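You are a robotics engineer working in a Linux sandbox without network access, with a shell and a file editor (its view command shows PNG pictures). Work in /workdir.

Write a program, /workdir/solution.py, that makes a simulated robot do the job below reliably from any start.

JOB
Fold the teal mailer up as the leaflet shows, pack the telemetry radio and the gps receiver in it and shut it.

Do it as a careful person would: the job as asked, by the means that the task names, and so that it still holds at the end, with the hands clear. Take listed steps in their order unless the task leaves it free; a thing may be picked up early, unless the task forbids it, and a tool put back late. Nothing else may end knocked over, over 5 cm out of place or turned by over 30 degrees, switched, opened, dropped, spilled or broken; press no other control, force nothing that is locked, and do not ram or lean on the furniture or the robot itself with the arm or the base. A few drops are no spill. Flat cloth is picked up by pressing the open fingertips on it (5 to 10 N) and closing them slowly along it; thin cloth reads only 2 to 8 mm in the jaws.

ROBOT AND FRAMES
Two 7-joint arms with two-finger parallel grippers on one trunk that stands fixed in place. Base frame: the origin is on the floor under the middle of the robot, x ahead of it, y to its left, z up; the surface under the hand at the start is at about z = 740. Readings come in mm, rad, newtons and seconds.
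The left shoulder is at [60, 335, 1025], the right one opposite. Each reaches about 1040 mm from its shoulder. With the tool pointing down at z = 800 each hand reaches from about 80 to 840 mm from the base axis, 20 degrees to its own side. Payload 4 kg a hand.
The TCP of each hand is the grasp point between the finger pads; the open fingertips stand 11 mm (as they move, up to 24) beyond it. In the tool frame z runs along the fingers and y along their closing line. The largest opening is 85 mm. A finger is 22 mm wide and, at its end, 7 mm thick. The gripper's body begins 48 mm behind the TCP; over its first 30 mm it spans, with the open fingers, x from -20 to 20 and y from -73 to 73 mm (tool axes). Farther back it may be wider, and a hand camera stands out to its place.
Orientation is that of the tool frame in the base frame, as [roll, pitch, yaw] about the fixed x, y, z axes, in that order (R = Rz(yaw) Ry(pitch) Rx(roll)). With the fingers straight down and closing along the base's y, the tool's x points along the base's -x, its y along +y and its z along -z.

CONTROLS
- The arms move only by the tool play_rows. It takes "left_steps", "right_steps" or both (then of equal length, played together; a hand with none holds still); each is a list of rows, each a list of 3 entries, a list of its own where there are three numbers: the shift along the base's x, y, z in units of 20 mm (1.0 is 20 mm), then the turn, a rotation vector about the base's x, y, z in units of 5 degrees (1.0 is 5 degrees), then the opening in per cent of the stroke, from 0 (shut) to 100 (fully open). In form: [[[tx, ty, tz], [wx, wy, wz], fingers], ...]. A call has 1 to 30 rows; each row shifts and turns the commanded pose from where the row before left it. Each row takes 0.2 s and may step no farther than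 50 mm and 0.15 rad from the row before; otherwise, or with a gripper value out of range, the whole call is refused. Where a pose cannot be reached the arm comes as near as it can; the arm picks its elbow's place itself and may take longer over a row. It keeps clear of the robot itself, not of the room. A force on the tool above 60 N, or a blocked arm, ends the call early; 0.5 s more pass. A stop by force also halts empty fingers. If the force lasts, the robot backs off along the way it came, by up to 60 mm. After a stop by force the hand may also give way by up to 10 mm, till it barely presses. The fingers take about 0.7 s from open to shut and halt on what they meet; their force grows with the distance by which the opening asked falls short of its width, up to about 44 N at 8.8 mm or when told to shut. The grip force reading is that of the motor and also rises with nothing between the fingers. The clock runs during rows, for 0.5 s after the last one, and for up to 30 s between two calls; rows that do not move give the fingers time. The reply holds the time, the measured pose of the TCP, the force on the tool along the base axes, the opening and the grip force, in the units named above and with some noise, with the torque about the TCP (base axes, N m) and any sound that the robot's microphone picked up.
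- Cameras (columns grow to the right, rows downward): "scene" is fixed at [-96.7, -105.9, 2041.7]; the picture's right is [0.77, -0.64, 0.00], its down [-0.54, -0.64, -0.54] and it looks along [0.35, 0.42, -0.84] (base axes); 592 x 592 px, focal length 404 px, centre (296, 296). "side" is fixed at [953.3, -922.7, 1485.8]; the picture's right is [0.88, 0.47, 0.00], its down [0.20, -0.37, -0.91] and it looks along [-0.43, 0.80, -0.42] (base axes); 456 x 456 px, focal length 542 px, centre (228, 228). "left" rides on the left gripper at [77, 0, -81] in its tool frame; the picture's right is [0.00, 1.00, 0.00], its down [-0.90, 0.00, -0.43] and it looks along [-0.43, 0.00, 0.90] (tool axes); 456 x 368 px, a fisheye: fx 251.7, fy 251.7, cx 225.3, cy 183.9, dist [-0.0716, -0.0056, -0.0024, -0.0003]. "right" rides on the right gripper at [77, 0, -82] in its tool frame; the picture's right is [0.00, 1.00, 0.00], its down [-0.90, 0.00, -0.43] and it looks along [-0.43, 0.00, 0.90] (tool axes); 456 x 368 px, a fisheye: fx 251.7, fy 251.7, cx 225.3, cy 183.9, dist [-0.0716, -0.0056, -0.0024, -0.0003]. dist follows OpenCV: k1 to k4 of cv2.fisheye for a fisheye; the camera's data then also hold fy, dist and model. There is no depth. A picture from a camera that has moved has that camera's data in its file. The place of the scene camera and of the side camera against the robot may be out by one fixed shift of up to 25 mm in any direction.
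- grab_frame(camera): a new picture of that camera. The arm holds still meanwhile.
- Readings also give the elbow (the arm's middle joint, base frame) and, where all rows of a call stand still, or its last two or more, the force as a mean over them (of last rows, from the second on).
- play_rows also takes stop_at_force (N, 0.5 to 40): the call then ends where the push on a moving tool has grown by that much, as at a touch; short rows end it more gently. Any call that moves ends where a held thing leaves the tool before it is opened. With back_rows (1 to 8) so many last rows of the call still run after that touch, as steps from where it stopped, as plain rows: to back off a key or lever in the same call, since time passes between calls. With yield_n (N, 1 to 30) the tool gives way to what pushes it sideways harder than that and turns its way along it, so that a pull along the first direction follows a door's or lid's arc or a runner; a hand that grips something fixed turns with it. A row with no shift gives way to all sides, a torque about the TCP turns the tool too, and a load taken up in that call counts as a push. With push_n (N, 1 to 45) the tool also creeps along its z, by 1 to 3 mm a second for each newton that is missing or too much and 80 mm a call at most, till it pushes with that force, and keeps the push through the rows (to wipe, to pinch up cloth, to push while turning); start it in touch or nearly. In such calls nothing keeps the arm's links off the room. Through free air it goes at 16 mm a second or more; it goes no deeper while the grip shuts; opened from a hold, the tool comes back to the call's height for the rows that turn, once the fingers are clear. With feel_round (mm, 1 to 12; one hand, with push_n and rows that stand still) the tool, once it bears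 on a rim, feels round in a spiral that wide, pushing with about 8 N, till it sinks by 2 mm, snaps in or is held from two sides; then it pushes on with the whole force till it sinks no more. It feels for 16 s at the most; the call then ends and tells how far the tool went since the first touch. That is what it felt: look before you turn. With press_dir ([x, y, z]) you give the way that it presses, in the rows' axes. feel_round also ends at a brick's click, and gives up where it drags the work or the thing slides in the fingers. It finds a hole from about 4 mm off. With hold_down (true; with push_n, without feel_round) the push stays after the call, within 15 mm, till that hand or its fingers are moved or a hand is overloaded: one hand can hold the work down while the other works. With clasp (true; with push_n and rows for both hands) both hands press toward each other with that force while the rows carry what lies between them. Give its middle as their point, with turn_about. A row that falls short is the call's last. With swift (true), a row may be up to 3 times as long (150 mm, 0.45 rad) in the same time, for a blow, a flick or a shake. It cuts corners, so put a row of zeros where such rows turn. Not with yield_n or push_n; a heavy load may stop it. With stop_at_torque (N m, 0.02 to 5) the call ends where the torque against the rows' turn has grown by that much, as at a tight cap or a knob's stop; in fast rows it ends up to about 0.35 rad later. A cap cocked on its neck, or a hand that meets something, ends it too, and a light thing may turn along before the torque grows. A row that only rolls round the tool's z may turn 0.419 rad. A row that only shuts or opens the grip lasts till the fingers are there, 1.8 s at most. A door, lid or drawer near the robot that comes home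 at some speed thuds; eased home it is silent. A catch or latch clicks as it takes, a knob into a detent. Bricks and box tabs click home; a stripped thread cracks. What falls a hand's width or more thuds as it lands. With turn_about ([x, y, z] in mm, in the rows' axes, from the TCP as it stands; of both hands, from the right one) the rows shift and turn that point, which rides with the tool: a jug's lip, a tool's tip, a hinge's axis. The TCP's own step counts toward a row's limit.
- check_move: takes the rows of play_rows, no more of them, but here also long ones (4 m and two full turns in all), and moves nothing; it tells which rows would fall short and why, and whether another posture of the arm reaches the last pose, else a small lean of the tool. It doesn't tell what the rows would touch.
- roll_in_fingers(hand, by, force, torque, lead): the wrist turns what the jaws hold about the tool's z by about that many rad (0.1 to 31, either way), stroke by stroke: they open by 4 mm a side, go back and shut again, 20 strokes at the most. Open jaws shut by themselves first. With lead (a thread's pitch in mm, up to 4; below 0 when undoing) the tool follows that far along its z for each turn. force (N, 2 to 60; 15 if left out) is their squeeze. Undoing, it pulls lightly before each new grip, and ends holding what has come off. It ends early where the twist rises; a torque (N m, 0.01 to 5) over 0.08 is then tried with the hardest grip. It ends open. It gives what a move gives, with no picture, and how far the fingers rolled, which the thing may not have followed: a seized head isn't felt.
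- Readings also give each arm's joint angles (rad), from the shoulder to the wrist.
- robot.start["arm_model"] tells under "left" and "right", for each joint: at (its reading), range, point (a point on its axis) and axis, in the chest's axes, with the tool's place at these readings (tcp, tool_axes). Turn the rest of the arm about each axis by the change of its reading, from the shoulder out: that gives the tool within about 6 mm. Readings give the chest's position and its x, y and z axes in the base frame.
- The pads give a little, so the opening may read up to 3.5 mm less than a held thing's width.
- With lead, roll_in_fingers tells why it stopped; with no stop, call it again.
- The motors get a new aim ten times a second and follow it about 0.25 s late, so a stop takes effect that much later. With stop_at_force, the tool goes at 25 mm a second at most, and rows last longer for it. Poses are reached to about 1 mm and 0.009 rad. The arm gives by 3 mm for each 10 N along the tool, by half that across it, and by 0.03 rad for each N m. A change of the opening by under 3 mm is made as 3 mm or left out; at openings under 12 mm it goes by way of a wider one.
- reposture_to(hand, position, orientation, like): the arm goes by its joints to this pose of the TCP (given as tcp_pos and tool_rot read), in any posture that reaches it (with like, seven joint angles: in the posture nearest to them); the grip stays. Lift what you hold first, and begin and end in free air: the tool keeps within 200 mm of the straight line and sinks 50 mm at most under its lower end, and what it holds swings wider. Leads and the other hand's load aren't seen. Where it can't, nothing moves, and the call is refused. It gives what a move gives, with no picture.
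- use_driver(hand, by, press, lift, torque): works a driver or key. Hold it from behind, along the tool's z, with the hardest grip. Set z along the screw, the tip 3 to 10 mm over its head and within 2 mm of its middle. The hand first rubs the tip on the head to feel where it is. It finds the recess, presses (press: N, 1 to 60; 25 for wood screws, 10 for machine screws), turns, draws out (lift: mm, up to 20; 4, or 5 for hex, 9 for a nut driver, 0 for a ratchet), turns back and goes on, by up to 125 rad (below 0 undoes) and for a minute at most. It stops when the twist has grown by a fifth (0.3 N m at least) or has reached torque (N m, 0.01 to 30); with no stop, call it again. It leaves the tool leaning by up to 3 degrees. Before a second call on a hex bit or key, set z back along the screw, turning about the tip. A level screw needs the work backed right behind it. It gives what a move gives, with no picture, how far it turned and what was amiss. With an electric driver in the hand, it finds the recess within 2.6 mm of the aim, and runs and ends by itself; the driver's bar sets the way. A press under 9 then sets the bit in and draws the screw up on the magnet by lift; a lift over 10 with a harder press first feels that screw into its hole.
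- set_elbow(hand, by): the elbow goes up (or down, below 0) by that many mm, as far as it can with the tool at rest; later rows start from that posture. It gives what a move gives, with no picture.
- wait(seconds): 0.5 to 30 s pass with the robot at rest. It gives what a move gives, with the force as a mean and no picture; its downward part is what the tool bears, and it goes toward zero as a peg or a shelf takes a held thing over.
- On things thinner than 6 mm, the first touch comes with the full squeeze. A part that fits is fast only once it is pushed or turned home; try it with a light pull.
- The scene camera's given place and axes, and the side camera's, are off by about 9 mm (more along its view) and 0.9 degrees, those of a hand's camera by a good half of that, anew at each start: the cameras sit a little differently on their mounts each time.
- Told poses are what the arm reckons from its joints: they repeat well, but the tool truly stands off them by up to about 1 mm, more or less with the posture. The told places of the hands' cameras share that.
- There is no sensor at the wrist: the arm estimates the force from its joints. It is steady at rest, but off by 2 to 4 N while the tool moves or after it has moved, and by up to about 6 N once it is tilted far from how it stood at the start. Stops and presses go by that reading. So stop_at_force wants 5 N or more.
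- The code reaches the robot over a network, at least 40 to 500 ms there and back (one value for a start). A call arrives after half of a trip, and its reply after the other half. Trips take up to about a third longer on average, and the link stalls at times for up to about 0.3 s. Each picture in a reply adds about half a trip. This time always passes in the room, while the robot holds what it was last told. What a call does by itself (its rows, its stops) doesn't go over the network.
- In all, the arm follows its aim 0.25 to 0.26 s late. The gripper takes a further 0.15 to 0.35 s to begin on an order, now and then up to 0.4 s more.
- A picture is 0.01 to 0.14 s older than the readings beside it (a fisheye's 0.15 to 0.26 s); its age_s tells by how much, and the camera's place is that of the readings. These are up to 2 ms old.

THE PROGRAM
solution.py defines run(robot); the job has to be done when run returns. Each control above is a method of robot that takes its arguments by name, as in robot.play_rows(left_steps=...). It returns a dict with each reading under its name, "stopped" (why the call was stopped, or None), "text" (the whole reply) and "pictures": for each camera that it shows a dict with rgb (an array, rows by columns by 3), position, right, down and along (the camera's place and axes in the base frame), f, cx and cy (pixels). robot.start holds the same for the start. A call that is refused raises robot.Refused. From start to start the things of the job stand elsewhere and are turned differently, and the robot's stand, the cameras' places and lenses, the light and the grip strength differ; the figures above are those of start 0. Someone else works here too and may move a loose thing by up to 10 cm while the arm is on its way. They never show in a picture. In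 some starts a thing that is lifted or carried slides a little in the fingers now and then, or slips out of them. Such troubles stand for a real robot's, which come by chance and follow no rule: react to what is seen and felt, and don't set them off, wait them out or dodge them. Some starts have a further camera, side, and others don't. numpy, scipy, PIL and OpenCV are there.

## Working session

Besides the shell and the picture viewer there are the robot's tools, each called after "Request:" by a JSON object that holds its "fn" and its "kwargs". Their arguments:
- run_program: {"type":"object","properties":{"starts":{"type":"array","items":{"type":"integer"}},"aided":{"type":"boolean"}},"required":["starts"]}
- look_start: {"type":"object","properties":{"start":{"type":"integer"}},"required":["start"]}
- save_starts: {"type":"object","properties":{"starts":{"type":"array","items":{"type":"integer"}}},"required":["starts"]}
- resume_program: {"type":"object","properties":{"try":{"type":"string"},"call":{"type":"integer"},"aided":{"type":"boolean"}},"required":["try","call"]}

Start 0 reads:
time_s: 0.0
left_tcp_pos: [521.9, 150.7, 973.7]
left_tool_rot: [-3.141, 0.0, -3.141]
left_contact_force: [0.0, 0.0, 0.0]
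left_moment: [0.0, 0.0, 0.0]
left_width: 85.3
left_finger_force: 0.1
left_joint angles: [-0.065, 0.613, -0.747, 1.412, 0.421, 1.278, 2.429]
left_elbow: [298.0, 352.0, 1370.9]
right_tcp_pos: [471.7, -270.1, 1016.8]
right_tool_rot: [3.141, 0.0, -3.142]
right_contact_force: [0.0, 0.0, 0.0]
right_moment: [0.0, 0.0, 0.0]
right_width: 85.3
right_finger_force: 0.0
right_joint angles: [-0.667, 0.682, -1.424, 1.588, 0.677, 1.464, 2.339]
right_elbow: [258.3, -499.1, 1355.1]
chest position: [0.1, -0.1, 1024.9]
chest axes: [[1.0, 0.0004, 0.0], [-0.0004, 1.0, 0.0], [0.0, 0.0, 1.0]]
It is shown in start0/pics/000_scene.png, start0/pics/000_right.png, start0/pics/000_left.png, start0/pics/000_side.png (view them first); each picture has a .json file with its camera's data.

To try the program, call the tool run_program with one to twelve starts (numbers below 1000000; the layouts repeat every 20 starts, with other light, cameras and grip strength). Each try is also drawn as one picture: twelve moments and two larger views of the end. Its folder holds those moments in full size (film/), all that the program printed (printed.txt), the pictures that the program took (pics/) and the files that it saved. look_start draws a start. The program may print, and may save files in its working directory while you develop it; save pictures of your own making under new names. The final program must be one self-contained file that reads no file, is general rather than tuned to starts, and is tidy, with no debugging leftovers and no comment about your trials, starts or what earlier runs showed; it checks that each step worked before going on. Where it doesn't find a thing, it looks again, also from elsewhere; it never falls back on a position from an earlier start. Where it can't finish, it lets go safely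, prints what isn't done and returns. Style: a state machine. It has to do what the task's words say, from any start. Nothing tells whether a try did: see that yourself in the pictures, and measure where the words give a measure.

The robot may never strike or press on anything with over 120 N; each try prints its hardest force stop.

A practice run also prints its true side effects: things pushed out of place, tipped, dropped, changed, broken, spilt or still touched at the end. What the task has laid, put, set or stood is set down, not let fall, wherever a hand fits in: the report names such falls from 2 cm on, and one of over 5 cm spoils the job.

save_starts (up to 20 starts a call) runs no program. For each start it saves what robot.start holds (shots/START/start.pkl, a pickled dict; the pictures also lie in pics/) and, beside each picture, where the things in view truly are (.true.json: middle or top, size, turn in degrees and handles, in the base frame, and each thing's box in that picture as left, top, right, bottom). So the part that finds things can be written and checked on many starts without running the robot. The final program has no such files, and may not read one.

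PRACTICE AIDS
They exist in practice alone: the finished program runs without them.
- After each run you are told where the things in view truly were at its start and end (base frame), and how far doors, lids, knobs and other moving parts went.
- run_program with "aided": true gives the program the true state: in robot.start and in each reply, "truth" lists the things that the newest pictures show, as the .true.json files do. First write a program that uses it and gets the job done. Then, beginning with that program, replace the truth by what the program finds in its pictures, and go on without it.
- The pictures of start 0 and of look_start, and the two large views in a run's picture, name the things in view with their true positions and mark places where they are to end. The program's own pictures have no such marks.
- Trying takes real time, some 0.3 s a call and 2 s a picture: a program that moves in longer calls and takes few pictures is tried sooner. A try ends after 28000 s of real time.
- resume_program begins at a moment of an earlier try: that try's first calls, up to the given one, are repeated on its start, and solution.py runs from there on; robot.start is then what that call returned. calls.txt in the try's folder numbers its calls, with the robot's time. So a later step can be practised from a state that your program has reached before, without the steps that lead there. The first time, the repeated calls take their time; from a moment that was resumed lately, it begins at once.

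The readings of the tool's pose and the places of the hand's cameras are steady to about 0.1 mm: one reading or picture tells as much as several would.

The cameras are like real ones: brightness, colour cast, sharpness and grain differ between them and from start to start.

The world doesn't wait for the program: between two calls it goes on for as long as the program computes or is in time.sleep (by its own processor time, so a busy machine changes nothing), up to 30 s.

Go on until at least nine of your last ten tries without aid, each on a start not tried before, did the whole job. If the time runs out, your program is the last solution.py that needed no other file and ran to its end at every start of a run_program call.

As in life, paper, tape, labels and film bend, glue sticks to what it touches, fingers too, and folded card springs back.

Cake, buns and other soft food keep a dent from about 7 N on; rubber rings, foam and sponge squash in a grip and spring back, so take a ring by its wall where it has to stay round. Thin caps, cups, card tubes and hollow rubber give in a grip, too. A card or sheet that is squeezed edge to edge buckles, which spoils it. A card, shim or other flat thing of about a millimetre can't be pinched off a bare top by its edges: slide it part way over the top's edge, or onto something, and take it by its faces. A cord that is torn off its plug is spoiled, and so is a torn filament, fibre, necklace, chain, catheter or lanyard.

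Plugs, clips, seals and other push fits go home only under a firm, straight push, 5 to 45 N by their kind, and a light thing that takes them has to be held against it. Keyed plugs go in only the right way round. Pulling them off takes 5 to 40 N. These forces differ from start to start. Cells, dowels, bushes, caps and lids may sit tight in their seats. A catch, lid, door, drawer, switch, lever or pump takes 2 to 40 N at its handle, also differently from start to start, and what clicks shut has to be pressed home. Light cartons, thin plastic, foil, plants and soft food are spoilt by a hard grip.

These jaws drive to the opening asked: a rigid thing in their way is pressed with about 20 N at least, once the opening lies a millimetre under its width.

```bash
cd /workdir; ls -laR . | head -60; cat start0/pics/*.json; nproc; free -g; python3 -V
```

```text
.:
total 16
drwxr-xr-x  4 agent agent 4096 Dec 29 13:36 .
drwxr-xr-x 22 root  root  4096 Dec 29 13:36 ..
drwxr-xr-x  2 agent agent 4096 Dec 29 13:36 pics
drwxr-xr-x  3 agent agent 4096 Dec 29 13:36 start0

./pics:
total 8
drwxr-xr-x 2 agent agent 4096 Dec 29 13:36 .
drwxr-xr-x 4 agent agent 4096 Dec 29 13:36 ..

./start0:
total 12
drwxr-xr-x 3 agent agent 4096 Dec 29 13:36 .
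drwxr-xr-x 4 agent agent 4096 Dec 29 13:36 ..
drwxr-xr-x 2 agent agent 4096 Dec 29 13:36 pics

./start0/pics:
total 1368
drwxr-xr-x 2 agent agent   4096 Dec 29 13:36 .
drwxr-xr-x 3 agent agent   4096 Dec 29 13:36 ..
-rw-r--r-- 1 agent agent    270 Jan  1  1970 000_left.json
-rw-r--r-- 1 agent agent 251883 Jan  1  1970 000_left.png
-rw-r--r-- 1 agent agent    273 Jan  1  1970 000_right.json
-rw-r--r-- 1 agent agent 236618 Jan  1  1970 000_right.png
-rw-r--r-- 1 agent agent    196 Jan  1  1970 000_scene.json
-rw-r--r-- 1 agent agent 552693 Jan  1  1970 000_scene.png
-rw-r--r-- 1 agent agent    194 Jan  1  1970 000_side.json
-rw-r--r-- 1 agent agent 329571 Jan  1  1970 000_side.png
{"position": [445.7, 150.5, 1055.1], "right": [-0.0011, 1.0, 0.0011], "down": [0.9021, 0.0005, 0.4316], "along": [0.4316, 0.0014, -0.9021], "f": 251.7, "cx": 225.3, "cy": 183.9, "fy": 251.7, "dist": [-0.0716, -0.0056, -0.0024, -0.0003], "model": "fisheye", "age_s": 0.2}{"position": [394.8, -270.5, 1098.6], "right": [-0.0004, 1.0, 0.0021], "down": [0.9021, -0.0005, 0.4316], "along": [0.4316, 0.002, -0.9021], "f": 251.7, "cx": 225.3, "cy": 183.9, "fy": 251.7, "dist": [-0.0716, -0.0056, -0.0024, -0.0003], "model": "fisheye", "age_s": 0.205}{"position": [-96.7, -105.9, 2041.7], "right": [0.7675, -0.6411, 0.0], "down": [-0.5378, -0.6438, -0.5444], "along": [0.349, 0.4178, -0.8388], "f": 404.3, "cx": 296.0, "cy": 296.0, "age_s": 0.085}{"position": [953.3, -922.7, 1485.8], "right": [0.881, 0.4731, 0.0], "down": [0.1969, -0.3667, -0.9093], "along": [-0.4301, 0.8011, -0.4162], "f": 541.7, "cx": 228.0, "cy": 228.0, "age_s": 0.07}2
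               total        used        free      shared  buff/cache   available
Mem:               3           0           3           0           0           3
Swap:              0           0           0
Python 3.13.15
```

View /workdir/start0/pics/000_scene.png

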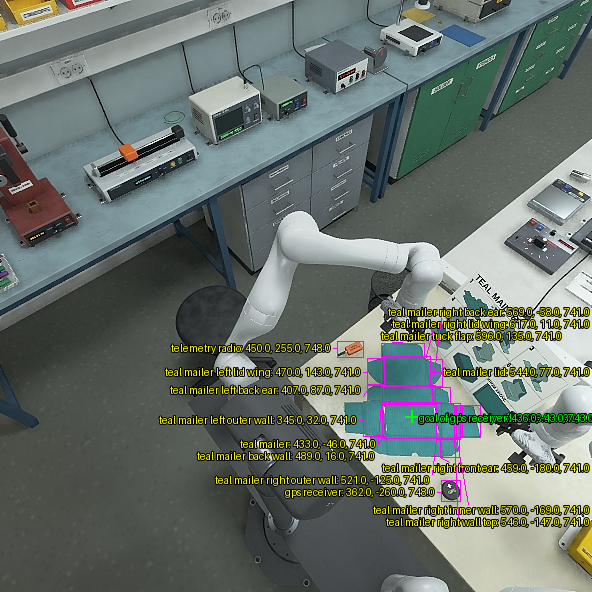

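View /workdir/start0/pics/000_right.png

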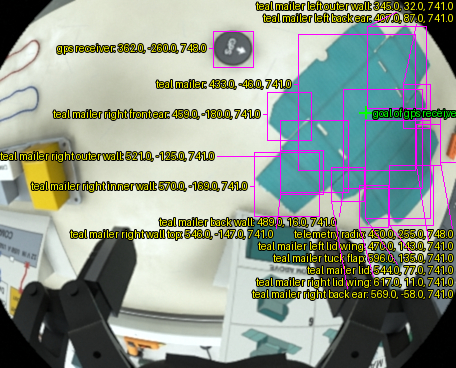

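View /workdir/start0/pics/000_left.png

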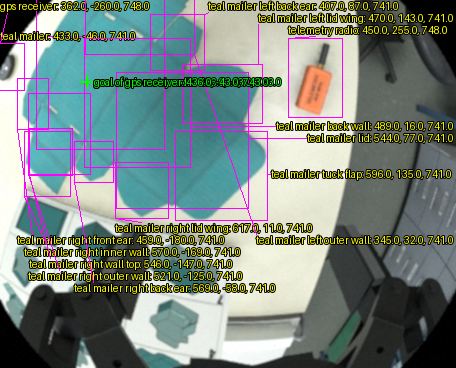

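View /workdir/start0/pics/000_side.png

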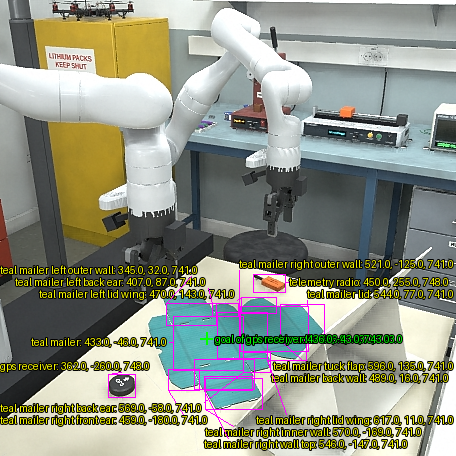

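Request:
{"fn": "save_starts", "kwargs": {"starts": [0,1,2,3,4,5,6,7,8,9,10,11,12,13,14,15,16,17,18,19]}}

```text
shots/0: start.pkl, pics/000_scene.true.json, pics/000_right.true.json, pics/000_left.true.json, pics/000_side.true.json
shots/1: start.pkl, pics/000_scene.true.json, pics/000_right.true.json, pics/000_left.true.json, pics/000_side.true.json
shots/2: start.pkl, pics/000_scene.true.json, pics/000_right.true.json, pics/000_left.true.json, pics/000_side.true.json
shots/3: start.pkl, pics/000_scene.true.json, pics/000_right.true.json, pics/000_left.true.json, pics/000_side.true.json
shots/4: start.pkl, pics/000_scene.true.json, pics/000_right.true.json, pics/000_left.true.json, pics/000_side.true.json
shots/5: start.pkl, pics/000_scene.true.json, pics/000_right.true.json, pics/000_left.true.json, pics/000_side.true.json
shots/6: start.pkl, pics/000_scene.true.json, pics/000_right.true.json, pics/000_left.true.json, pics/000_side.true.json
shots/7: start.pkl, pics/000_scene.true.json, pics/000_right.true.json, pics/000_left.true.json, pics/000_side.true.json
shots/8: start.pkl, pics/000_scene.true.json, pics/000_right.true.json, pics/000_left.true.json, pics/000_side.true.json
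shots/9: start.pkl, pics/000_scene.true.json, pics/000_right.true.json, pics/000_left.true.json, pics/000_side.true.json
shots/10: start.pkl, pics/000_scene.true.json, pics/000_right.true.json, pics/000_left.true.json, pics/000_side.true.json
shots/11: start.pkl, pics/000_scene.true.json, pics/000_right.true.json, pics/000_left.true.json, pics/000_side.true.json
shots/12: start.pkl, pics/000_scene.true.json, pics/000_right.true.json, pics/000_left.true.json, pics/000_side.true.json
shots/13: start.pkl, pics/000_scene.true.json, pics/000_right.true.json, pics/000_left.true.json, pics/000_side.true.json
shots/14: start.pkl, pics/000_scene.true.json, pics/000_right.true.json, pics/000_left.true.json, pics/000_side.true.json
shots/15: start.pkl, pics/000_scene.true.json, pics/000_right.true.json, pics/000_left.true.json, pics/000_side.true.json
shots/16: start.pkl, pics/000_scene.true.json, pics/000_right.true.json, pics/000_left.true.json, pics/000_side.true.json
shots/17: start.pkl, pics/000_scene.true.json, pics/000_right.true.json, pics/000_left.true.json, pics/000_side.true.json
shots/18: start.pkl, pics/000_scene.true.json, pics/000_right.true.json, pics/000_left.true.json, pics/000_side.true.json
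shots/19: start.pkl, pics/000_scene.true.json, pics/000_right.true.json, pics/000_left.true.json, pics/000_side.true.json
```

```bash
cd /workdir; ls -R shots/0; for c in scene right left side; do echo $c; cat shots/0/pics/000_$c.true.json; echo; done; python3 -c "
import pickle
d=pickle.load(open('shots/0/start.pkl','rb'))
for k,v in d.items():
    if k=='pictures':
        for c,p in v.items(): print(c,{a:(b.shape if a=='rgb' else b) for a,b in p.items()})
    else: print(k,':',v)
"; pip list 2>/dev/null
```

```text
shots/0:
pics
start.pkl

shots/0/pics:
000_left.json
000_left.png
000_left.true.json
000_right.json
000_right.png
000_right.true.json
000_scene.json
000_scene.png
000_scene.true.json
000_side.json
000_side.png
000_side.true.json
scene
{"time_s": 0.0, "things": [{"name": "teal mailer", "centre": [433.0, -46.0, 741.0], "size": [176.0, 108.0, 3.0], "yaw": -42.0, "tilt": 0, "foot_top_z": [740.0, 743.0], "box": [382, 402, 441, 438]}, {"name": "telemetry radio", "centre": [450.0, 255.0, 748.0], "size": [95.0, 32.0, 16.0], "yaw": 165.0, "tilt": 0, "foot_top_z": [740.0, 756.0], "box": [337, 341, 363, 357]}, {"name": "teal mailer inside", "top": [436.0, -43.0, 743.0], "size": [132.0, 81.0], "yaw": -42.0}, {"name": "gps receiver", "centre": [362.0, -260.0, 748.0], "size": [52.0, 52.0, 16.0], "yaw": -20.0, "tilt": 0, "foot_top_z": [740.0, 756.0], "box": [441, 480, 460, 501]}, {"name": "teal mailer left lid wing", "centre": [470.0, 143.0, 741.0], "handles": [[462.0, 165.0, 741.0]], "moves": "turns", "axis": [0.67, 0.74, 0.0], "pivot": [485.0, 127.0, 741.0], "now": 0.0, "shut_open": [90.0, 0.0], "box": [367, 358, 384, 384]}, {"name": "teal mailer tuck flap", "centre": [596.0, 135.0, 741.0], "handles": [[608.0, 149.0, 741.0]], "moves": "turns", "axis": [0.74, -0.67, 0.0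], "pivot": [578.0, 116.0, 741.0], "now": -0.0, "shut_open": [90.0, 0.0], "box": [381, 343, 424, 357]}, {"name": "teal mailer lid", "centre": [544.0, 77.0, 741.0], "moves": "turns", "axis": [0.74, -0.67, 0.0], "pivot": [509.0, 38.0, 741.0], "now": -0.0, "shut_open": [90.0, 0.0], "box": [381, 356, 430, 386]}, {"name": "teal mailer left back ear", "centre": [407.0, 87.0, 741.0], "handles": [[391.0, 96.0, 741.0]], "moves": "turns", "axis": [0.67, 0.74, 0.0], "pivot": [426.0, 73.0, 741.0], "now": 0.0, "shut_open": [90.0, 0.0], "box": [367, 385, 383, 401]}, {"name": "teal mailer back wall", "centre": [489.0, 16.0, 741.0], "moves": "turns", "axis": [0.74, -0.67, 0.0], "pivot": [469.0, -6.0, 741.0], "now": -0.0, "shut_open": [90.0, 0.0], "box": [381, 385, 435, 404]}, {"name": "teal mailer right lid wing", "centre": [617.0, 11.0, 741.0], "handles": [[640.0, 6.0, 741.0]], "moves": "turns", "axis": [-0.67, -0.74, 0.0], "pivot": [600.0, 24.0, 741.0], "now": 0.0, "shut_open": [90.0, 0.0], "box": [425, 359, 442, 386]}, {"name": "teal mailer right front ear", "centre": [459.0, -180.0, 741.0], "handles": [[476.0, -189.0, 741.0]], "moves": "turns", "axis": [-0.67, -0.74, 0.0], "pivot": [440.0, -166.0, 741.0], "now": -0.0, "shut_open": [90.0, 0.0], "box": [440, 438, 459, 457]}, {"name": "teal mailer right inner wall", "centre": [570.0, -169.0, 741.0], "handles": [[585.0, -183.0, 741.0]], "moves": "turns", "axis": [-0.67, -0.74, 0.0], "pivot": [548.0, -149.0, 741.0], "now": 0.0, "shut_open": [90.0, 0.0], "box": [456, 405, 480, 437]}, {"name": "teal mailer right wall top", "centre": [546.0, -147.0, 741.0], "moves": "turns", "axis": [-0.67, -0.74, 0.0], "pivot": [543.0, -145.0, 741.0], "now": 0.0, "shut_open": [90.0, 0.0], "box": [454, 405, 462, 437]}, {"name": "teal mailer left outer wall",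 "centre": [345.0, 32.0, 741.0], "moves": "turns", "axis": [0.67, 0.74, 0.0], "pivot": [367.0, 12.0, 741.0], "now": -0.0, "shut_open": [90.0, 0.0], "box": [363, 401, 385, 436]}, {"name": "teal mailer right outer wall", "centre": [521.0, -125.0, 741.0], "moves": "turns", "axis": [-0.67, -0.74, 0.0], "pivot": [499.0, -105.0, 741.0], "now": -0.0, "shut_open": [90.0, 0.0], "box": [436, 403, 460, 439]}, {"name": "teal mailer right back ear", "centre": [569.0, -58.0, 741.0], "handles": [[580.0, -73.0, 741.0]], "moves": "turns", "axis": [-0.67, -0.74, 0.0], "pivot": [553.0, -40.0, 741.0], "now": 0.0, "shut_open": [90.0, 0.0], "box": [432, 387, 450, 403]}]}
right
{"time_s": 0.0, "things": [{"name": "teal mailer", "centre": [433.0, -46.0, 741.0], "size": [176.0, 108.0, 3.0], "yaw": -42.0, "tilt": 0, "foot_top_z": [740.0, 743.0], "box": [298, 34, 415, 170]}, {"name": "telemetry radio", "centre": [450.0, 255.0, 748.0], "size": [95.0, 32.0, 16.0], "yaw": 165.0, "tilt": 0, "foot_top_z": [740.0, 756.0], "box": [440, 113, 464, 162]}, {"name": "teal mailer inside", "top": [436.0, -43.0, 743.0], "size": [132.0, 81.0], "yaw": -42.0}, {"name": "gps receiver", "centre": [362.0, -260.0, 748.0], "size": [52.0, 52.0, 16.0], "yaw": -20.0, "tilt": 0, "foot_top_z": [740.0, 756.0], "box": [213, 31, 253, 67]}, {"name": "teal mailer left lid wing", "centre": [470.0, 143.0, 741.0], "handles": [[462.0, 165.0, 741.0]], "moves": "turns", "axis": [0.67, 0.74, 0.0], "pivot": [485.0, 127.0, 741.0], "now": 0.0, "shut_open": [90.0, 0.0], "box": [416, 124, 440, 165]}, {"name": "teal mailer tuck flap", "centre": [596.0, 135.0, 741.0], "handles": [[608.0, 149.0, 741.0]], "moves": "turns", "axis": [0.74, -0.67, 0.0], "pivot": [578.0, 116.0, 741.0], "now": -0.0, "shut_open": [90.0, 0.0], "box": [389, 165, 433, 225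]}, {"name": "teal mailer lid", "centre": [544.0, 77.0, 741.0], "moves": "turns", "axis": [0.74, -0.67, 0.0], "pivot": [509.0, 38.0, 741.0], "now": -0.0, "shut_open": [90.0, 0.0], "box": [365, 120, 430, 218]}, {"name": "teal mailer left back ear", "centre": [407.0, 87.0, 741.0], "handles": [[391.0, 96.0, 741.0]], "moves": "turns", "axis": [0.67, 0.74, 0.0], "pivot": [426.0, 73.0, 741.0], "now": 0.0, "shut_open": [90.0, 0.0], "box": [403, 84, 430, 128]}, {"name": "teal mailer back wall", "centre": [489.0, 16.0, 741.0], "moves": "turns", "axis": [0.74, -0.67, 0.0], "pivot": [469.0, -6.0, 741.0], "now": -0.0, "shut_open": [90.0, 0.0], "box": [343, 89, 422, 188]}, {"name": "teal mailer right lid wing", "centre": [617.0, 11.0, 741.0], "handles": [[640.0, 6.0, 741.0]], "moves": "turns", "axis": [-0.67, -0.74, 0.0], "pivot": [600.0, 24.0, 741.0], "now": 0.0, "shut_open": [90.0, 0.0], "box": [359, 185, 388, 227]}, {"name": "teal mailer right front ear", "centre": [459.0, -180.0, 741.0], "handles": [[476.0, -189.0, 741.0]], "moves": "turns", "axis": [-0.67, -0.74, 0.0], "pivot": [440.0, -166.0, 741.0], "now": -0.0, "shut_open": [90.0, 0.0], "box": [267, 92, 311, 140]}, {"name": "teal mailer right inner wall", "centre": [570.0, -169.0, 741.0], "handles": [[585.0, -183.0, 741.0]], "moves": "turns", "axis": [-0.67, -0.74, 0.0], "pivot": [548.0, -149.0, 741.0], "now": 0.0, "shut_open": [90.0, 0.0], "box": [254, 152, 319, 216]}, {"name": "teal mailer right wall top", "centre": [546.0, -147.0, 741.0], "moves": "turns", "axis": [-0.67, -0.74, 0.0], "pivot": [543.0, -145.0, 741.0], "now": 0.0, "shut_open": [90.0, 0.0], "box": [280, 150, 323, 194]}, {"name": "teal mailer left outer wall", "centre": [345.0, 32.0, 741.0], "moves": "turns", "axis": [0.67, 0.74, 0.0], "pivot": [367.0, 12.0, 741.0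], "now": -0.0, "shut_open": [90.0, 0.0], "box": [367, 26, 426, 108]}, {"name": "teal mailer right outer wall", "centre": [521.0, -125.0, 741.0], "moves": "turns", "axis": [-0.67, -0.74, 0.0], "pivot": [499.0, -105.0, 741.0], "now": -0.0, "shut_open": [90.0, 0.0], "box": [280, 120, 348, 192]}, {"name": "teal mailer right back ear", "centre": [569.0, -58.0, 741.0], "handles": [[580.0, -73.0, 741.0]], "moves": "turns", "axis": [-0.67, -0.74, 0.0], "pivot": [553.0, -40.0, 741.0], "now": 0.0, "shut_open": [90.0, 0.0], "box": [331, 167, 364, 201]}]}
left
{"time_s": 0.0, "things": [{"name": "teal mailer", "centre": [433.0, -46.0, 741.0], "size": [176.0, 108.0, 3.0], "yaw": -42.0, "tilt": 0, "foot_top_z": [740.0, 743.0], "box": [36, -9, 164, 149]}, {"name": "telemetry radio", "centre": [450.0, 255.0, 748.0], "size": [95.0, 32.0, 16.0], "yaw": 165.0, "tilt": 0, "foot_top_z": [740.0, 756.0], "box": [288, 38, 342, 117]}, {"name": "teal mailer inside", "top": [436.0, -43.0, 743.0], "size": [132.0, 81.0], "yaw": -42.0}, {"name": "gps receiver", "centre": [362.0, -260.0, 748.0], "size": [52.0, 52.0, 16.0], "yaw": -20.0, "tilt": 0, "foot_top_z": [740.0, 756.0], "box": [-9, 43, 24, 90]}, {"name": "teal mailer left lid wing", "centre": [470.0, 143.0, 741.0], "handles": [[462.0, 165.0, 741.0]], "moves": "turns", "axis": [0.67, 0.74, 0.0], "pivot": [485.0, 127.0, 741.0], "now": 0.0, "shut_open": [90.0, 0.0], "box": [182, 64, 262, 123]}, {"name": "teal mailer tuck flap", "centre": [596.0, 135.0, 741.0], "handles": [[608.0, 149.0, 741.0]], "moves": "turns", "axis": [0.74, -0.67, 0.0], "pivot": [578.0, 116.0, 741.0], "now": -0.0, "shut_open": [90.0, 0.0], "box": [175, 131, 267, 220]}, {"name": "teal mailer lid", "centre": [544.0, 77.0, 741.0], "moves": "turns", "axis": [0.74, -0.67, 0.0], "pivot":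 [509.0, 38.0, 741.0], "now": -0.0, "shut_open": [90.0, 0.0], "box": [116, 72, 248, 208]}, {"name": "teal mailer left back ear", "centre": [407.0, 87.0, 741.0], "handles": [[391.0, 96.0, 741.0]], "moves": "turns", "axis": [0.67, 0.74, 0.0], "pivot": [426.0, 73.0, 741.0], "now": 0.0, "shut_open": [90.0, 0.0], "box": [150, 14, 204, 70]}, {"name": "teal mailer back wall", "centre": [489.0, 16.0, 741.0], "moves": "turns", "axis": [0.74, -0.67, 0.0], "pivot": [469.0, -6.0, 741.0], "now": -0.0, "shut_open": [90.0, 0.0], "box": [84, 38, 190, 167]}, {"name": "teal mailer right lid wing", "centre": [617.0, 11.0, 741.0], "handles": [[640.0, 6.0, 741.0]], "moves": "turns", "axis": [-0.67, -0.74, 0.0], "pivot": [600.0, 24.0, 741.0], "now": 0.0, "shut_open": [90.0, 0.0], "box": [115, 162, 168, 218]}, {"name": "teal mailer right front ear", "centre": [459.0, -180.0, 741.0], "handles": [[476.0, -189.0, 741.0]], "moves": "turns", "axis": [-0.67, -0.74, 0.0], "pivot": [440.0, -166.0, 741.0], "now": -0.0, "shut_open": [90.0, 0.0], "box": [17, 78, 48, 129]}, {"name": "teal mailer right inner wall", "centre": [570.0, -169.0, 741.0], "handles": [[585.0, -183.0, 741.0]], "moves": "turns", "axis": [-0.67, -0.74, 0.0], "pivot": [548.0, -149.0, 741.0], "now": 0.0, "shut_open": [90.0, 0.0], "box": [24, 131, 70, 196]}, {"name": "teal mailer right wall top", "centre": [546.0, -147.0, 741.0], "moves": "turns", "axis": [-0.67, -0.74, 0.0], "pivot": [543.0, -145.0, 741.0], "now": 0.0, "shut_open": [90.0, 0.0], "box": [29, 128, 72, 175]}, {"name": "teal mailer left outer wall", "centre": [345.0, 32.0, 741.0], "moves": "turns", "axis": [0.67, 0.74, 0.0], "pivot": [367.0, 12.0, 741.0], "now": -0.0, "shut_open": [90.0, 0.0], "box": [85, -37, 194, 54]}, {"name": "teal mailer right outer wall", "centre": [521.0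, -125.0, 741.0], "moves": "turns", "axis": [-0.67, -0.74, 0.0], "pivot": [499.0, -105.0, 741.0], "now": -0.0, "shut_open": [90.0, 0.0], "box": [28, 93, 90, 174]}, {"name": "teal mailer right back ear", "centre": [569.0, -58.0, 741.0], "handles": [[580.0, -73.0, 741.0]], "moves": "turns", "axis": [-0.67, -0.74, 0.0], "pivot": [553.0, -40.0, 741.0], "now": 0.0, "shut_open": [90.0, 0.0], "box": [74, 141, 113, 182]}]}
side
{"time_s": 0.0, "things": [{"name": "teal mailer", "centre": [433.0, -46.0, 741.0], "size": [176.0, 108.0, 3.0], "yaw": -42.0, "tilt": 0, "foot_top_z": [740.0, 743.0], "box": [173, 316, 243, 370]}, {"name": "telemetry radio", "centre": [450.0, 255.0, 748.0], "size": [95.0, 32.0, 16.0], "yaw": 165.0, "tilt": 0, "foot_top_z": [740.0, 756.0], "box": [253, 274, 285, 292]}, {"name": "teal mailer inside", "top": [436.0, -43.0, 743.0], "size": [132.0, 81.0], "yaw": -42.0}, {"name": "gps receiver", "centre": [362.0, -260.0, 748.0], "size": [52.0, 52.0, 16.0], "yaw": -20.0, "tilt": 0, "foot_top_z": [740.0, 756.0], "box": [108, 374, 135, 397]}, {"name": "teal mailer left lid wing", "centre": [470.0, 143.0, 741.0], "handles": [[462.0, 165.0, 741.0]], "moves": "turns", "axis": [0.67, 0.74, 0.0], "pivot": [485.0, 127.0, 741.0], "now": 0.0, "shut_open": [90.0, 0.0], "box": [241, 297, 276, 313]}, {"name": "teal mailer tuck flap", "centre": [596.0, 135.0, 741.0], "handles": [[608.0, 149.0, 741.0]], "moves": "turns", "axis": [0.74, -0.67, 0.0], "pivot": [578.0, 116.0, 741.0], "now": -0.0, "shut_open": [90.0, 0.0], "box": [280, 304, 324, 340]}, {"name": "teal mailer lid", "centre": [544.0, 77.0, 741.0], "moves": "turns", "axis": [0.74, -0.67, 0.0], "pivot": [509.0, 38.0, 741.0], "now": -0.0, "shut_open": [90.0, 0.0], "box": [240, 306, 308, 351]}, {"name": "teal mailer left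 back ear", "centre": [407.0, 87.0, 741.0], "handles": [[391.0, 96.0, 741.0]], "moves": "turns", "axis": [0.67, 0.74, 0.0], "pivot": [426.0, 73.0, 741.0], "now": 0.0, "shut_open": [90.0, 0.0], "box": [212, 303, 238, 316]}, {"name": "teal mailer back wall", "centre": [489.0, 16.0, 741.0], "moves": "turns", "axis": [0.74, -0.67, 0.0], "pivot": [469.0, -6.0, 741.0], "now": -0.0, "shut_open": [90.0, 0.0], "box": [217, 312, 267, 358]}, {"name": "teal mailer right lid wing", "centre": [617.0, 11.0, 741.0], "handles": [[640.0, 6.0, 741.0]], "moves": "turns", "axis": [-0.67, -0.74, 0.0], "pivot": [600.0, 24.0, 741.0], "now": 0.0, "shut_open": [90.0, 0.0], "box": [267, 341, 306, 360]}, {"name": "teal mailer right front ear", "centre": [459.0, -180.0, 741.0], "handles": [[476.0, -189.0, 741.0]], "moves": "turns", "axis": [-0.67, -0.74, 0.0], "pivot": [440.0, -166.0, 741.0], "now": -0.0, "shut_open": [90.0, 0.0], "box": [168, 369, 199, 390]}, {"name": "teal mailer right inner wall", "centre": [570.0, -169.0, 741.0], "handles": [[585.0, -183.0, 741.0]], "moves": "turns", "axis": [-0.67, -0.74, 0.0], "pivot": [548.0, -149.0, 741.0], "now": 0.0, "shut_open": [90.0, 0.0], "box": [205, 378, 262, 409]}, {"name": "teal mailer right wall top", "centre": [546.0, -147.0, 741.0], "moves": "turns", "axis": [-0.67, -0.74, 0.0], "pivot": [543.0, -145.0, 741.0], "now": 0.0, "shut_open": [90.0, 0.0], "box": [204, 376, 252, 390]}, {"name": "teal mailer left outer wall", "centre": [345.0, 32.0, 741.0], "moves": "turns", "axis": [0.67, 0.74, 0.0], "pivot": [367.0, 12.0, 741.0], "now": -0.0, "shut_open": [90.0, 0.0], "box": [166, 303, 216, 325]}, {"name": "teal mailer right outer wall", "centre": [521.0, -125.0, 741.0], "moves": "turns", "axis": [-0.67, -0.74, 0.0], "pivot": [499.0, -105.0, 741.0], "now":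 -0.0, "shut_open": [90.0, 0.0], "box": [194, 359, 254, 389]}, {"name": "teal mailer right back ear", "centre": [569.0, -58.0, 741.0], "handles": [[580.0, -73.0, 741.0]], "moves": "turns", "axis": [-0.67, -0.74, 0.0], "pivot": [553.0, -40.0, 741.0], "now": 0.0, "shut_open": [90.0, 0.0], "box": [243, 352, 270, 372]}]}
stopped : None
text : time_s: 0.0
left_tcp_pos: [521.9, 150.7, 973.7]
left_tool_rot: [-3.141, 0.0, -3.141]
left_contact_force: [0.0, 0.0, 0.0]
left_moment: [0.0, 0.0, 0.0]
left_width: 85.3
left_finger_force: 0.1
left_joint angles: [-0.065, 0.613, -0.747, 1.412, 0.421, 1.278, 2.429]
left_elbow: [298.0, 352.0, 1370.9]
right_tcp_pos: [471.7, -270.1, 1016.8]
right_tool_rot: [3.141, 0.0, -3.142]
right_contact_force: [0.0, 0.0, 0.0]
right_moment: [0.0, 0.0, 0.0]
right_width: 85.3
right_finger_force: 0.0
right_joint angles: [-0.667, 0.682, -1.424, 1.588, 0.677, 1.464, 2.339]
right_elbow: [258.3, -499.1, 1355.1]
chest position: [0.1, -0.1, 1024.9]
chest axes: [[1.0, 0.0004, 0.0], [-0.0004, 1.0, 0.0], [0.0, 0.0, 1.0]]
time_s : 0.0
left_tcp_pos : [521.9, 150.7, 973.7]
left_tool_rot : [-3.141, 0.0, -3.141]
left_contact_force : [0.0, 0.0, 0.0]
left_moment : [0.0, 0.0, 0.0]
left_width : 85.3
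left_finger_force : 0.1
left_joint angles : [-0.065, 0.613, -0.747, 1.412, 0.421, 1.278, 2.429]
left_elbow : [298.0, 352.0, 1370.9]
right_tcp_pos : [471.7, -270.1, 1016.8]
right_tool_rot : [3.141, 0.0, -3.142]
right_contact_force : [0.0, 0.0, 0.0]
right_moment : [0.0, 0.0, 0.0]
right_width : 85.3
right_finger_force : 0.0
right_joint angles : [-0.667, 0.682, -1.424, 1.588, 0.677, 1.464, 2.339]
right_elbow : [258.3, -499.1, 1355.1]
chest position : [0.1, -0.1, 1024.9]
chest axes : [[1.0, 0.0004, 0.0], [-0.0004, 1.0, 0.0], [0.0, 0.0, 1.0]]
scene {'position': array([ -96.7, -105.9, 2041.7]), 'right': array([ 0.7675, -0.6411,  0.    ]), 'down': array([-0.5378, -0.6438, -0.5444]), 'along': array([ 0.349 ,  0.4178, -0.8388]), 'f': 404.3, 'cx': 296.0, 'cy': 296.0, 'age_s': 0.085, 'rgb': (592, 592, 3)}
right {'position': array([ 394.8, -270.5, 1098.6]), 'right': array([-4.0e-04,  1.0e+00,  2.1e-03]), 'down': array([ 9.021e-01, -5.000e-04,  4.316e-01]), 'along': array([ 0.4316,  0.002 , -0.9021]), 'f': 251.7, 'cx': 225.3, 'cy': 183.9, 'fy': 251.7, 'dist': array([-0.0716, -0.0056, -0.0024, -0.0003]), 'model': 'fisheye', 'age_s': 0.205, 'rgb': (368, 456, 3)}
left {'position': array([ 445.7,  150.5, 1055.1]), 'right': array([-0.0011,  1.    ,  0.0011]), 'down': array([9.021e-01, 5.000e-04, 4.316e-01]), 'along': array([ 0.4316,  0.0014, -0.9021]), 'f': 251.7, 'cx': 225.3, 'cy': 183.9, 'fy': 251.7, 'dist': array([-0.0716, -0.0056, -0.0024, -0.0003]), 'model': 'fisheye', 'age_s': 0.2, 'rgb': (368, 456, 3)}
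side {'position': array([ 953.3, -922.7, 1485.8]), 'right': array([0.881 , 0.4731, 0.    ]), 'down': array([ 0.1969, -0.3667, -0.9093]), 'along': array([-0.4301,  0.8011, -0.4162]), 'f': 541.7, 'cx': 228.0, 'cy': 228.0, 'age_s': 0.07, 'rgb': (456, 456, 3)}
arm_model : {'left': {'at': [-0.06388, 0.61348, -0.74683, 1.41267, 0.4208, 1.27793, 2.42915], 'range': [[-3.05433, 3.05433], [-2.19911, 2.19911], [-3.05433, 3.05433], [0.03491, 2.53073], [-3.05433, 3.05433], [-2.04204, 2.04204], [-3.05433, 3.05433]], 'point': [[60.0, 330.0, -128.4], [59.7, 335.4, 0.0], [180.1, 349.5, 172.0], [297.8, 352.3, 346.5], [445.5, 216.9, 288.9], [522.2, 150.5, 258.4], [522.1, 150.4, 90.9]], 'axis': [[0.0, 0.0, -1.0], [-0.0638, 0.998, 0.0], [0.5745, 0.0367, 0.8177], [0.5075, 0.7678, -0.3911], [0.7246, -0.6259, -0.2884], [0.6537, 0.7568, 0.0001], [0.0002, -0.0001, -1.0]], 'slides': [False, False, False, False, False, False, False], 'tcp': [522.1, 150.3, -51.1], 'tool_axes': [[-1.0, -0.0001, -0.0002], [-0.0001, 1.0, -0.0001], [0.0002, -0.0001, -1.0]]}, 'right': {'at': [-0.66619, 0.68173, -1.42489, 1.58895, 0.67701, 1.46433, 2.33857], 'range': [[-3.05433, 3.05433], [-2.19911, 2.19911], [-3.05433, 3.05433], [0.03491, 2.53073], [-3.05433, 3.05433], [-2.04204, 2.04204], [-3.05433, 3.05433]], 'point': [[60.0, -330.0, -128.4], [56.7, -334.2, 0.0], [157.0, -421.2, 163.4], [257.9, -499.3, 330.7], [398.7, -346.5, 312.6], [471.7, -270.7, 301.4], [471.6, -270.4, 134.0]], 'axis': [[0.0, 0.0, 1.0], [0.618, 0.7862, 0.0], [-0.4954, 0.3894, -0.7765], [-0.5141, 0.5891, 0.6234], [-0.691, -0.715, 0.1057], [-0.719, 0.695, 0.0005], [0.0, -0.0008, 1.0]], 'slides': [False, False, False, False, False, False, False], 'tcp': [471.6, -270.3, -8.1], 'tool_axes': [[-1.0, 0.0007, 0.0], [0.0007, 1.0, 0.0008], [0.0, 0.0008, -1.0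]]}}
```

```bash
cd /workdir; python3 -m pip list 2>/dev/null; python3 -c "
import cv2,numpy,scipy;print(cv2.__version__,numpy.__version__,scipy.__version__)
import importlib
for m in ['matplotlib','mujoco','skimage','sklearn','numba','torch']:
    try: importlib.import_module(m);print(m,'ok')
    except Exception as e: print(m,'no')
"; which gcc g++ cc
cat > summ.py <<'E'
import json,glob,pickle,numpy as np
for s in range(20):
    d=pickle.load(open(f'shots/{s}/start.pkl','rb'))
    T={}
    for f in glob.glob(f'shots/{s}/pics/*.true.json'):
        for t in json.load(open(f))['things']: T[t['name']]=t
    m=T['teal mailer']
    print(s,m['centre'],m['size'],m['yaw'],'inside',T['teal mailer inside']['size'],'radio',T['telemetry radio']['centre'],T['telemetry radio']['size'],T['telemetry radio']['yaw'],'gps',T['gps receiver']['centre'],T['gps receiver']['size'],list(d['pictures']),[k for k in T if not k.startswith('teal')][2:])
    print('    L',d['left_tcp_pos'],'R',d['right_tcp_pos'],d['chest position'])
E
python3 summ.py
```

```text
4.12.0 2.3.5 1.16.1
matplotlib no
mujoco ok
skimage no
sklearn no
numba no
torch no
0 [433.0, -46.0, 741.0] [176.0, 108.0, 3.0] -42.0 inside [132.0, 81.0] radio [450.0, 255.0, 748.0] [95.0, 32.0, 16.0] 165.0 gps [362.0, -260.0, 748.0] [52.0, 52.0, 16.0] ['scene', 'right', 'left', 'side'] []
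    L [521.9, 150.7, 973.7] R [471.7, -270.1, 1016.8] [0.1, -0.1, 1024.9]
1 [426.0, 43.0, 741.0] [176.0, 108.0, 3.0] -78.0 inside [132.0, 81.0] radio [511.0, 325.0, 748.0] [95.0, 32.0, 16.0] -122.0 gps [443.0, -304.0, 748.0] [52.0, 52.0, 16.0] ['scene', 'right', 'left', 'side'] []
    L [418.6, 189.6, 1077.6] R [434.6, -149.6, 1057.5] [-0.2, -0.0, 1024.8]
2 [584.0, 25.0, 741.0] [176.0, 108.0, 3.0] -62.0 inside [132.0, 81.0] radio [368.0, 195.0, 748.0] [95.0, 32.0, 16.0] -73.0 gps [807.0, -212.0, 748.0] [52.0, 52.0, 16.0] ['scene', 'right', 'left', 'side'] ['leaflet']
    L [512.3, 181.6, 1013.3] R [418.3, -190.9, 1072.5] [-0.1, -0.0, 1024.8]
3 [414.0, -33.0, 741.0] [176.0, 108.0, 3.0] -112.0 inside [132.0, 81.0] radio [481.0, 231.0, 748.0] [95.0, 32.0, 16.0] -25.0 gps [515.0, -328.0, 748.0] [52.0, 52.0, 16.0] ['scene', 'right', 'left', 'side'] []
    L [436.6, 146.2, 1063.5] R [495.4, -292.8, 992.6] [0.0, -0.1, 1024.7]
4 [573.0, 41.0, 741.0] [176.0, 108.0, 3.0] 25.0 inside [132.0, 81.0] radio [707.0, 335.0, 748.0] [95.0, 32.0, 16.0] -61.0 gps [646.0, -132.0, 748.0] [52.0, 52.0, 16.0] ['scene', 'right', 'left', 'side'] []
    L [506.1, 349.0, 1054.6] R [516.8, -167.8, 1026.9] [0.0, 0.0, 1024.9]
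5 [502.0, 51.0, 741.0] [176.0, 108.0, 3.0] -88.0 inside [132.0, 81.0] radio [673.0, 293.0, 748.0] [95.0, 32.0, 16.0] 66.0 gps [495.0, -283.0, 748.0] [52.0, 52.0, 16.0] ['scene', 'right', 'left', 'side'] []
    L [496.1, 221.9, 979.6] R [502.4, -207.3, 1036.7] [-0.1, 0.0, 1024.6]
6 [538.0, -125.0, 741.0] [176.0, 108.0, 3.0] 57.0 inside [132.0, 81.0] radio [594.0, 179.0, 748.0] [95.0, 32.0, 16.0] -71.0 gps [558.0, -343.0, 748.0] [52.0, 52.0, 16.0] ['scene', 'right', 'left', 'side'] []
    L [459.9, 586.0, 1027.0] R [517.1, -355.0, 992.7] [0.0, -0.2, 1024.9]
7 [453.0, -107.0, 741.0] [176.0, 108.0, 3.0] 140.0 inside [132.0, 81.0] radio [547.0, 89.0, 748.0] [95.0, 32.0, 16.0] -156.0 gps [495.0, -412.0, 748.0] [52.0, 52.0, 16.0] ['scene', 'right', 'left', 'side'] []
    L [451.9, 84.4, 1046.4] R [492.6, -408.3, 983.0] [-0.2, -0.1, 1024.9]
8 [535.0, 170.0, 741.0] [176.0, 108.0, 3.0] -141.0 inside [132.0, 81.0] radio [590.0, 368.0, 748.0] [95.0, 32.0, 16.0] 14.0 gps [492.0, -306.0, 748.0] [52.0, 52.0, 16.0] ['scene', 'right', 'left', 'side'] []
    L [509.1, 368.4, 991.4] R [442.3, -125.7, 1059.9] [-0.2, -0.0, 1024.7]
9 [493.0, 52.0, 741.0] [176.0, 108.0, 3.0] -97.0 inside [132.0, 81.0] radio [593.0, 336.0, 748.0] [95.0, 32.0, 16.0] -71.0 gps [533.0, -284.0, 748.0] [52.0, 52.0, 16.0] ['scene', 'right', 'left', 'side'] []
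    L [474.8, 264.2, 1071.8] R [447.4, -106.1, 1049.2] [-0.1, 0.0, 1024.8]
10 [403.0, 94.0, 741.0] [176.0, 108.0, 3.0] 147.0 inside [132.0, 81.0] radio [481.0, 309.0, 748.0] [95.0, 32.0, 16.0] -92.0 gps [413.0, -278.0, 748.0] [52.0, 52.0, 16.0] ['scene', 'right', 'left', 'side'] []
    L [556.4, 337.1, 981.8] R [451.7, -84.0, 1053.1] [0.2, 0.1, 1024.8]
11 [532.0, -214.0, 741.0] [176.0, 108.0, 3.0] -34.0 inside [132.0, 81.0] radio [455.0, 177.0, 748.0] [95.0, 32.0, 16.0] 117.0 gps [597.0, -456.0, 748.0] [52.0, 52.0, 16.0] ['scene', 'right', 'left', 'side'] []
    L [457.9, 47.1, 975.6] R [396.3, -422.9, 1040.2] [-0.2, 0.1, 1024.8]
12 [429.0, 70.0, 741.0] [176.0, 108.0, 3.0] -72.0 inside [132.0, 81.0] radio [549.0, 310.0, 748.0] [95.0, 32.0, 16.0] 161.0 gps [694.0, -42.0, 748.0] [52.0, 52.0, 16.0] ['scene', 'right', 'left', 'side'] []
    L [532.2, 433.8, 1020.3] R [459.2, -586.8, 1042.0] [-0.0, -0.2, 1025.0]
13 [537.0, -39.0, 741.0] [176.0, 108.0, 3.0] -115.0 inside [132.0, 81.0] radio [473.0, 221.0, 748.0] [95.0, 32.0, 16.0] 11.0 gps [551.0, -268.0, 748.0] [52.0, 52.0, 16.0] ['scene', 'right', 'left', 'side'] []
    L [446.0, 112.4, 1051.7] R [536.2, -324.7, 984.1] [0.0, -0.0, 1024.8]
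14 [570.0, -25.0, 741.0] [176.0, 108.0, 3.0] -132.0 inside [132.0, 81.0] radio [525.0, 203.0, 748.0] [95.0, 32.0, 16.0] -58.0 gps [625.0, -354.0, 748.0] [52.0, 52.0, 16.0] ['scene', 'right', 'left', 'side'] []
    L [511.9, 182.3, 998.0] R [473.1, -267.2, 1047.5] [0.0, 0.1, 1024.7]
15 [502.0, -68.0, 741.0] [176.0, 108.0, 3.0] -69.0 inside [132.0, 81.0] radio [581.0, 179.0, 748.0] [95.0, 32.0, 16.0] -18.0 gps [528.0, -351.0, 748.0] [52.0, 52.0, 16.0] ['scene', 'right', 'left', 'side'] []
    L [442.0, 129.4, 1075.6] R [480.7, -253.9, 1041.3] [-0.1, 0.0, 1024.8]
16 [566.0, -51.0, 741.0] [176.0, 108.0, 3.0] -152.0 inside [132.0, 81.0] radio [714.0, 232.0, 748.0] [95.0, 32.0, 16.0] 149.0 gps [458.0, -308.0, 748.0] [52.0, 52.0, 16.0] ['scene', 'right', 'left', 'side'] []
    L [517.4, 166.1, 1011.5] R [490.9, -305.2, 977.6] [-0.1, -0.2, 1024.6]
17 [579.0, 80.0, 741.0] [176.0, 108.0, 3.0] 160.0 inside [132.0, 81.0] radio [491.0, 300.0, 748.0] [95.0, 32.0, 16.0] -59.0 gps [608.0, -241.0, 748.0] [52.0, 52.0, 16.0] ['scene', 'right', 'left', 'side'] []
    L [482.9, 248.1, 1038.7] R [441.4, -127.8, 1064.4] [-0.1, 0.0, 1024.7]
18 [336.0, 109.0, 741.0] [176.0, 108.0, 3.0] -67.0 inside [132.0, 81.0] radio [403.0, 397.0, 748.0] [95.0, 32.0, 16.0] 40.0 gps [549.0, -101.0, 748.0] [52.0, 52.0, 16.0] ['scene', 'right', 'left', 'side'] ['leaflet']
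    L [536.2, 528.9, 1018.9] R [455.1, -66.4, 1025.2] [0.0, 0.1, 1024.7]
19 [379.0, 10.0, 741.0] [176.0, 108.0, 3.0] -97.0 inside [132.0, 81.0] radio [421.0, 246.0, 748.0] [95.0, 32.0, 16.0] -126.0 gps [548.0, -338.0, 748.0] [52.0, 52.0, 16.0] ['scene', 'right', 'left', 'side'] []
    L [498.1, 216.8, 1002.9] R [504.8, -201.4, 988.8] [0.1, -0.1, 1024.9]which: no gcc in (/usr/local/sbin:/usr/local/bin:/usr/sbin:/usr/bin:/sbin:/bin)
which: no g++ in (/usr/local/sbin:/usr/local/bin:/usr/sbin:/usr/bin:/sbin:/bin)
which: no cc in (/usr/local/sbin:/usr/local/bin:/usr/sbin:/usr/bin:/sbin:/bin)
```

```bash
cd /workdir; mkdir -p v; python3 -c "
import cv2,numpy as np
ims=[cv2.imread(f'shots/{s}/pics/000_scene.png') for s in range(20)]
for k in range(2):
    sub=ims[k*10:k*10+10]+[np.zeros_like(ims[0])]*2
    sub=[cv2.resize(i,(480,480)) for i in sub]
    cv2.imwrite(f'v/scenes{k}.png',np.vstack([np.hstack(sub[r*4:r*4+4]) for r in range(3)]))
a=[cv2.resize(cv2.imread(f'shots/0/pics/000_{c}.png'),None,fx=2,fy=2,interpolation=cv2.INTER_CUBIC) for c in ('right','left')]
cv2.imwrite('v/h0.png',np.hstack(a))
"
```

```text
(no output)
```

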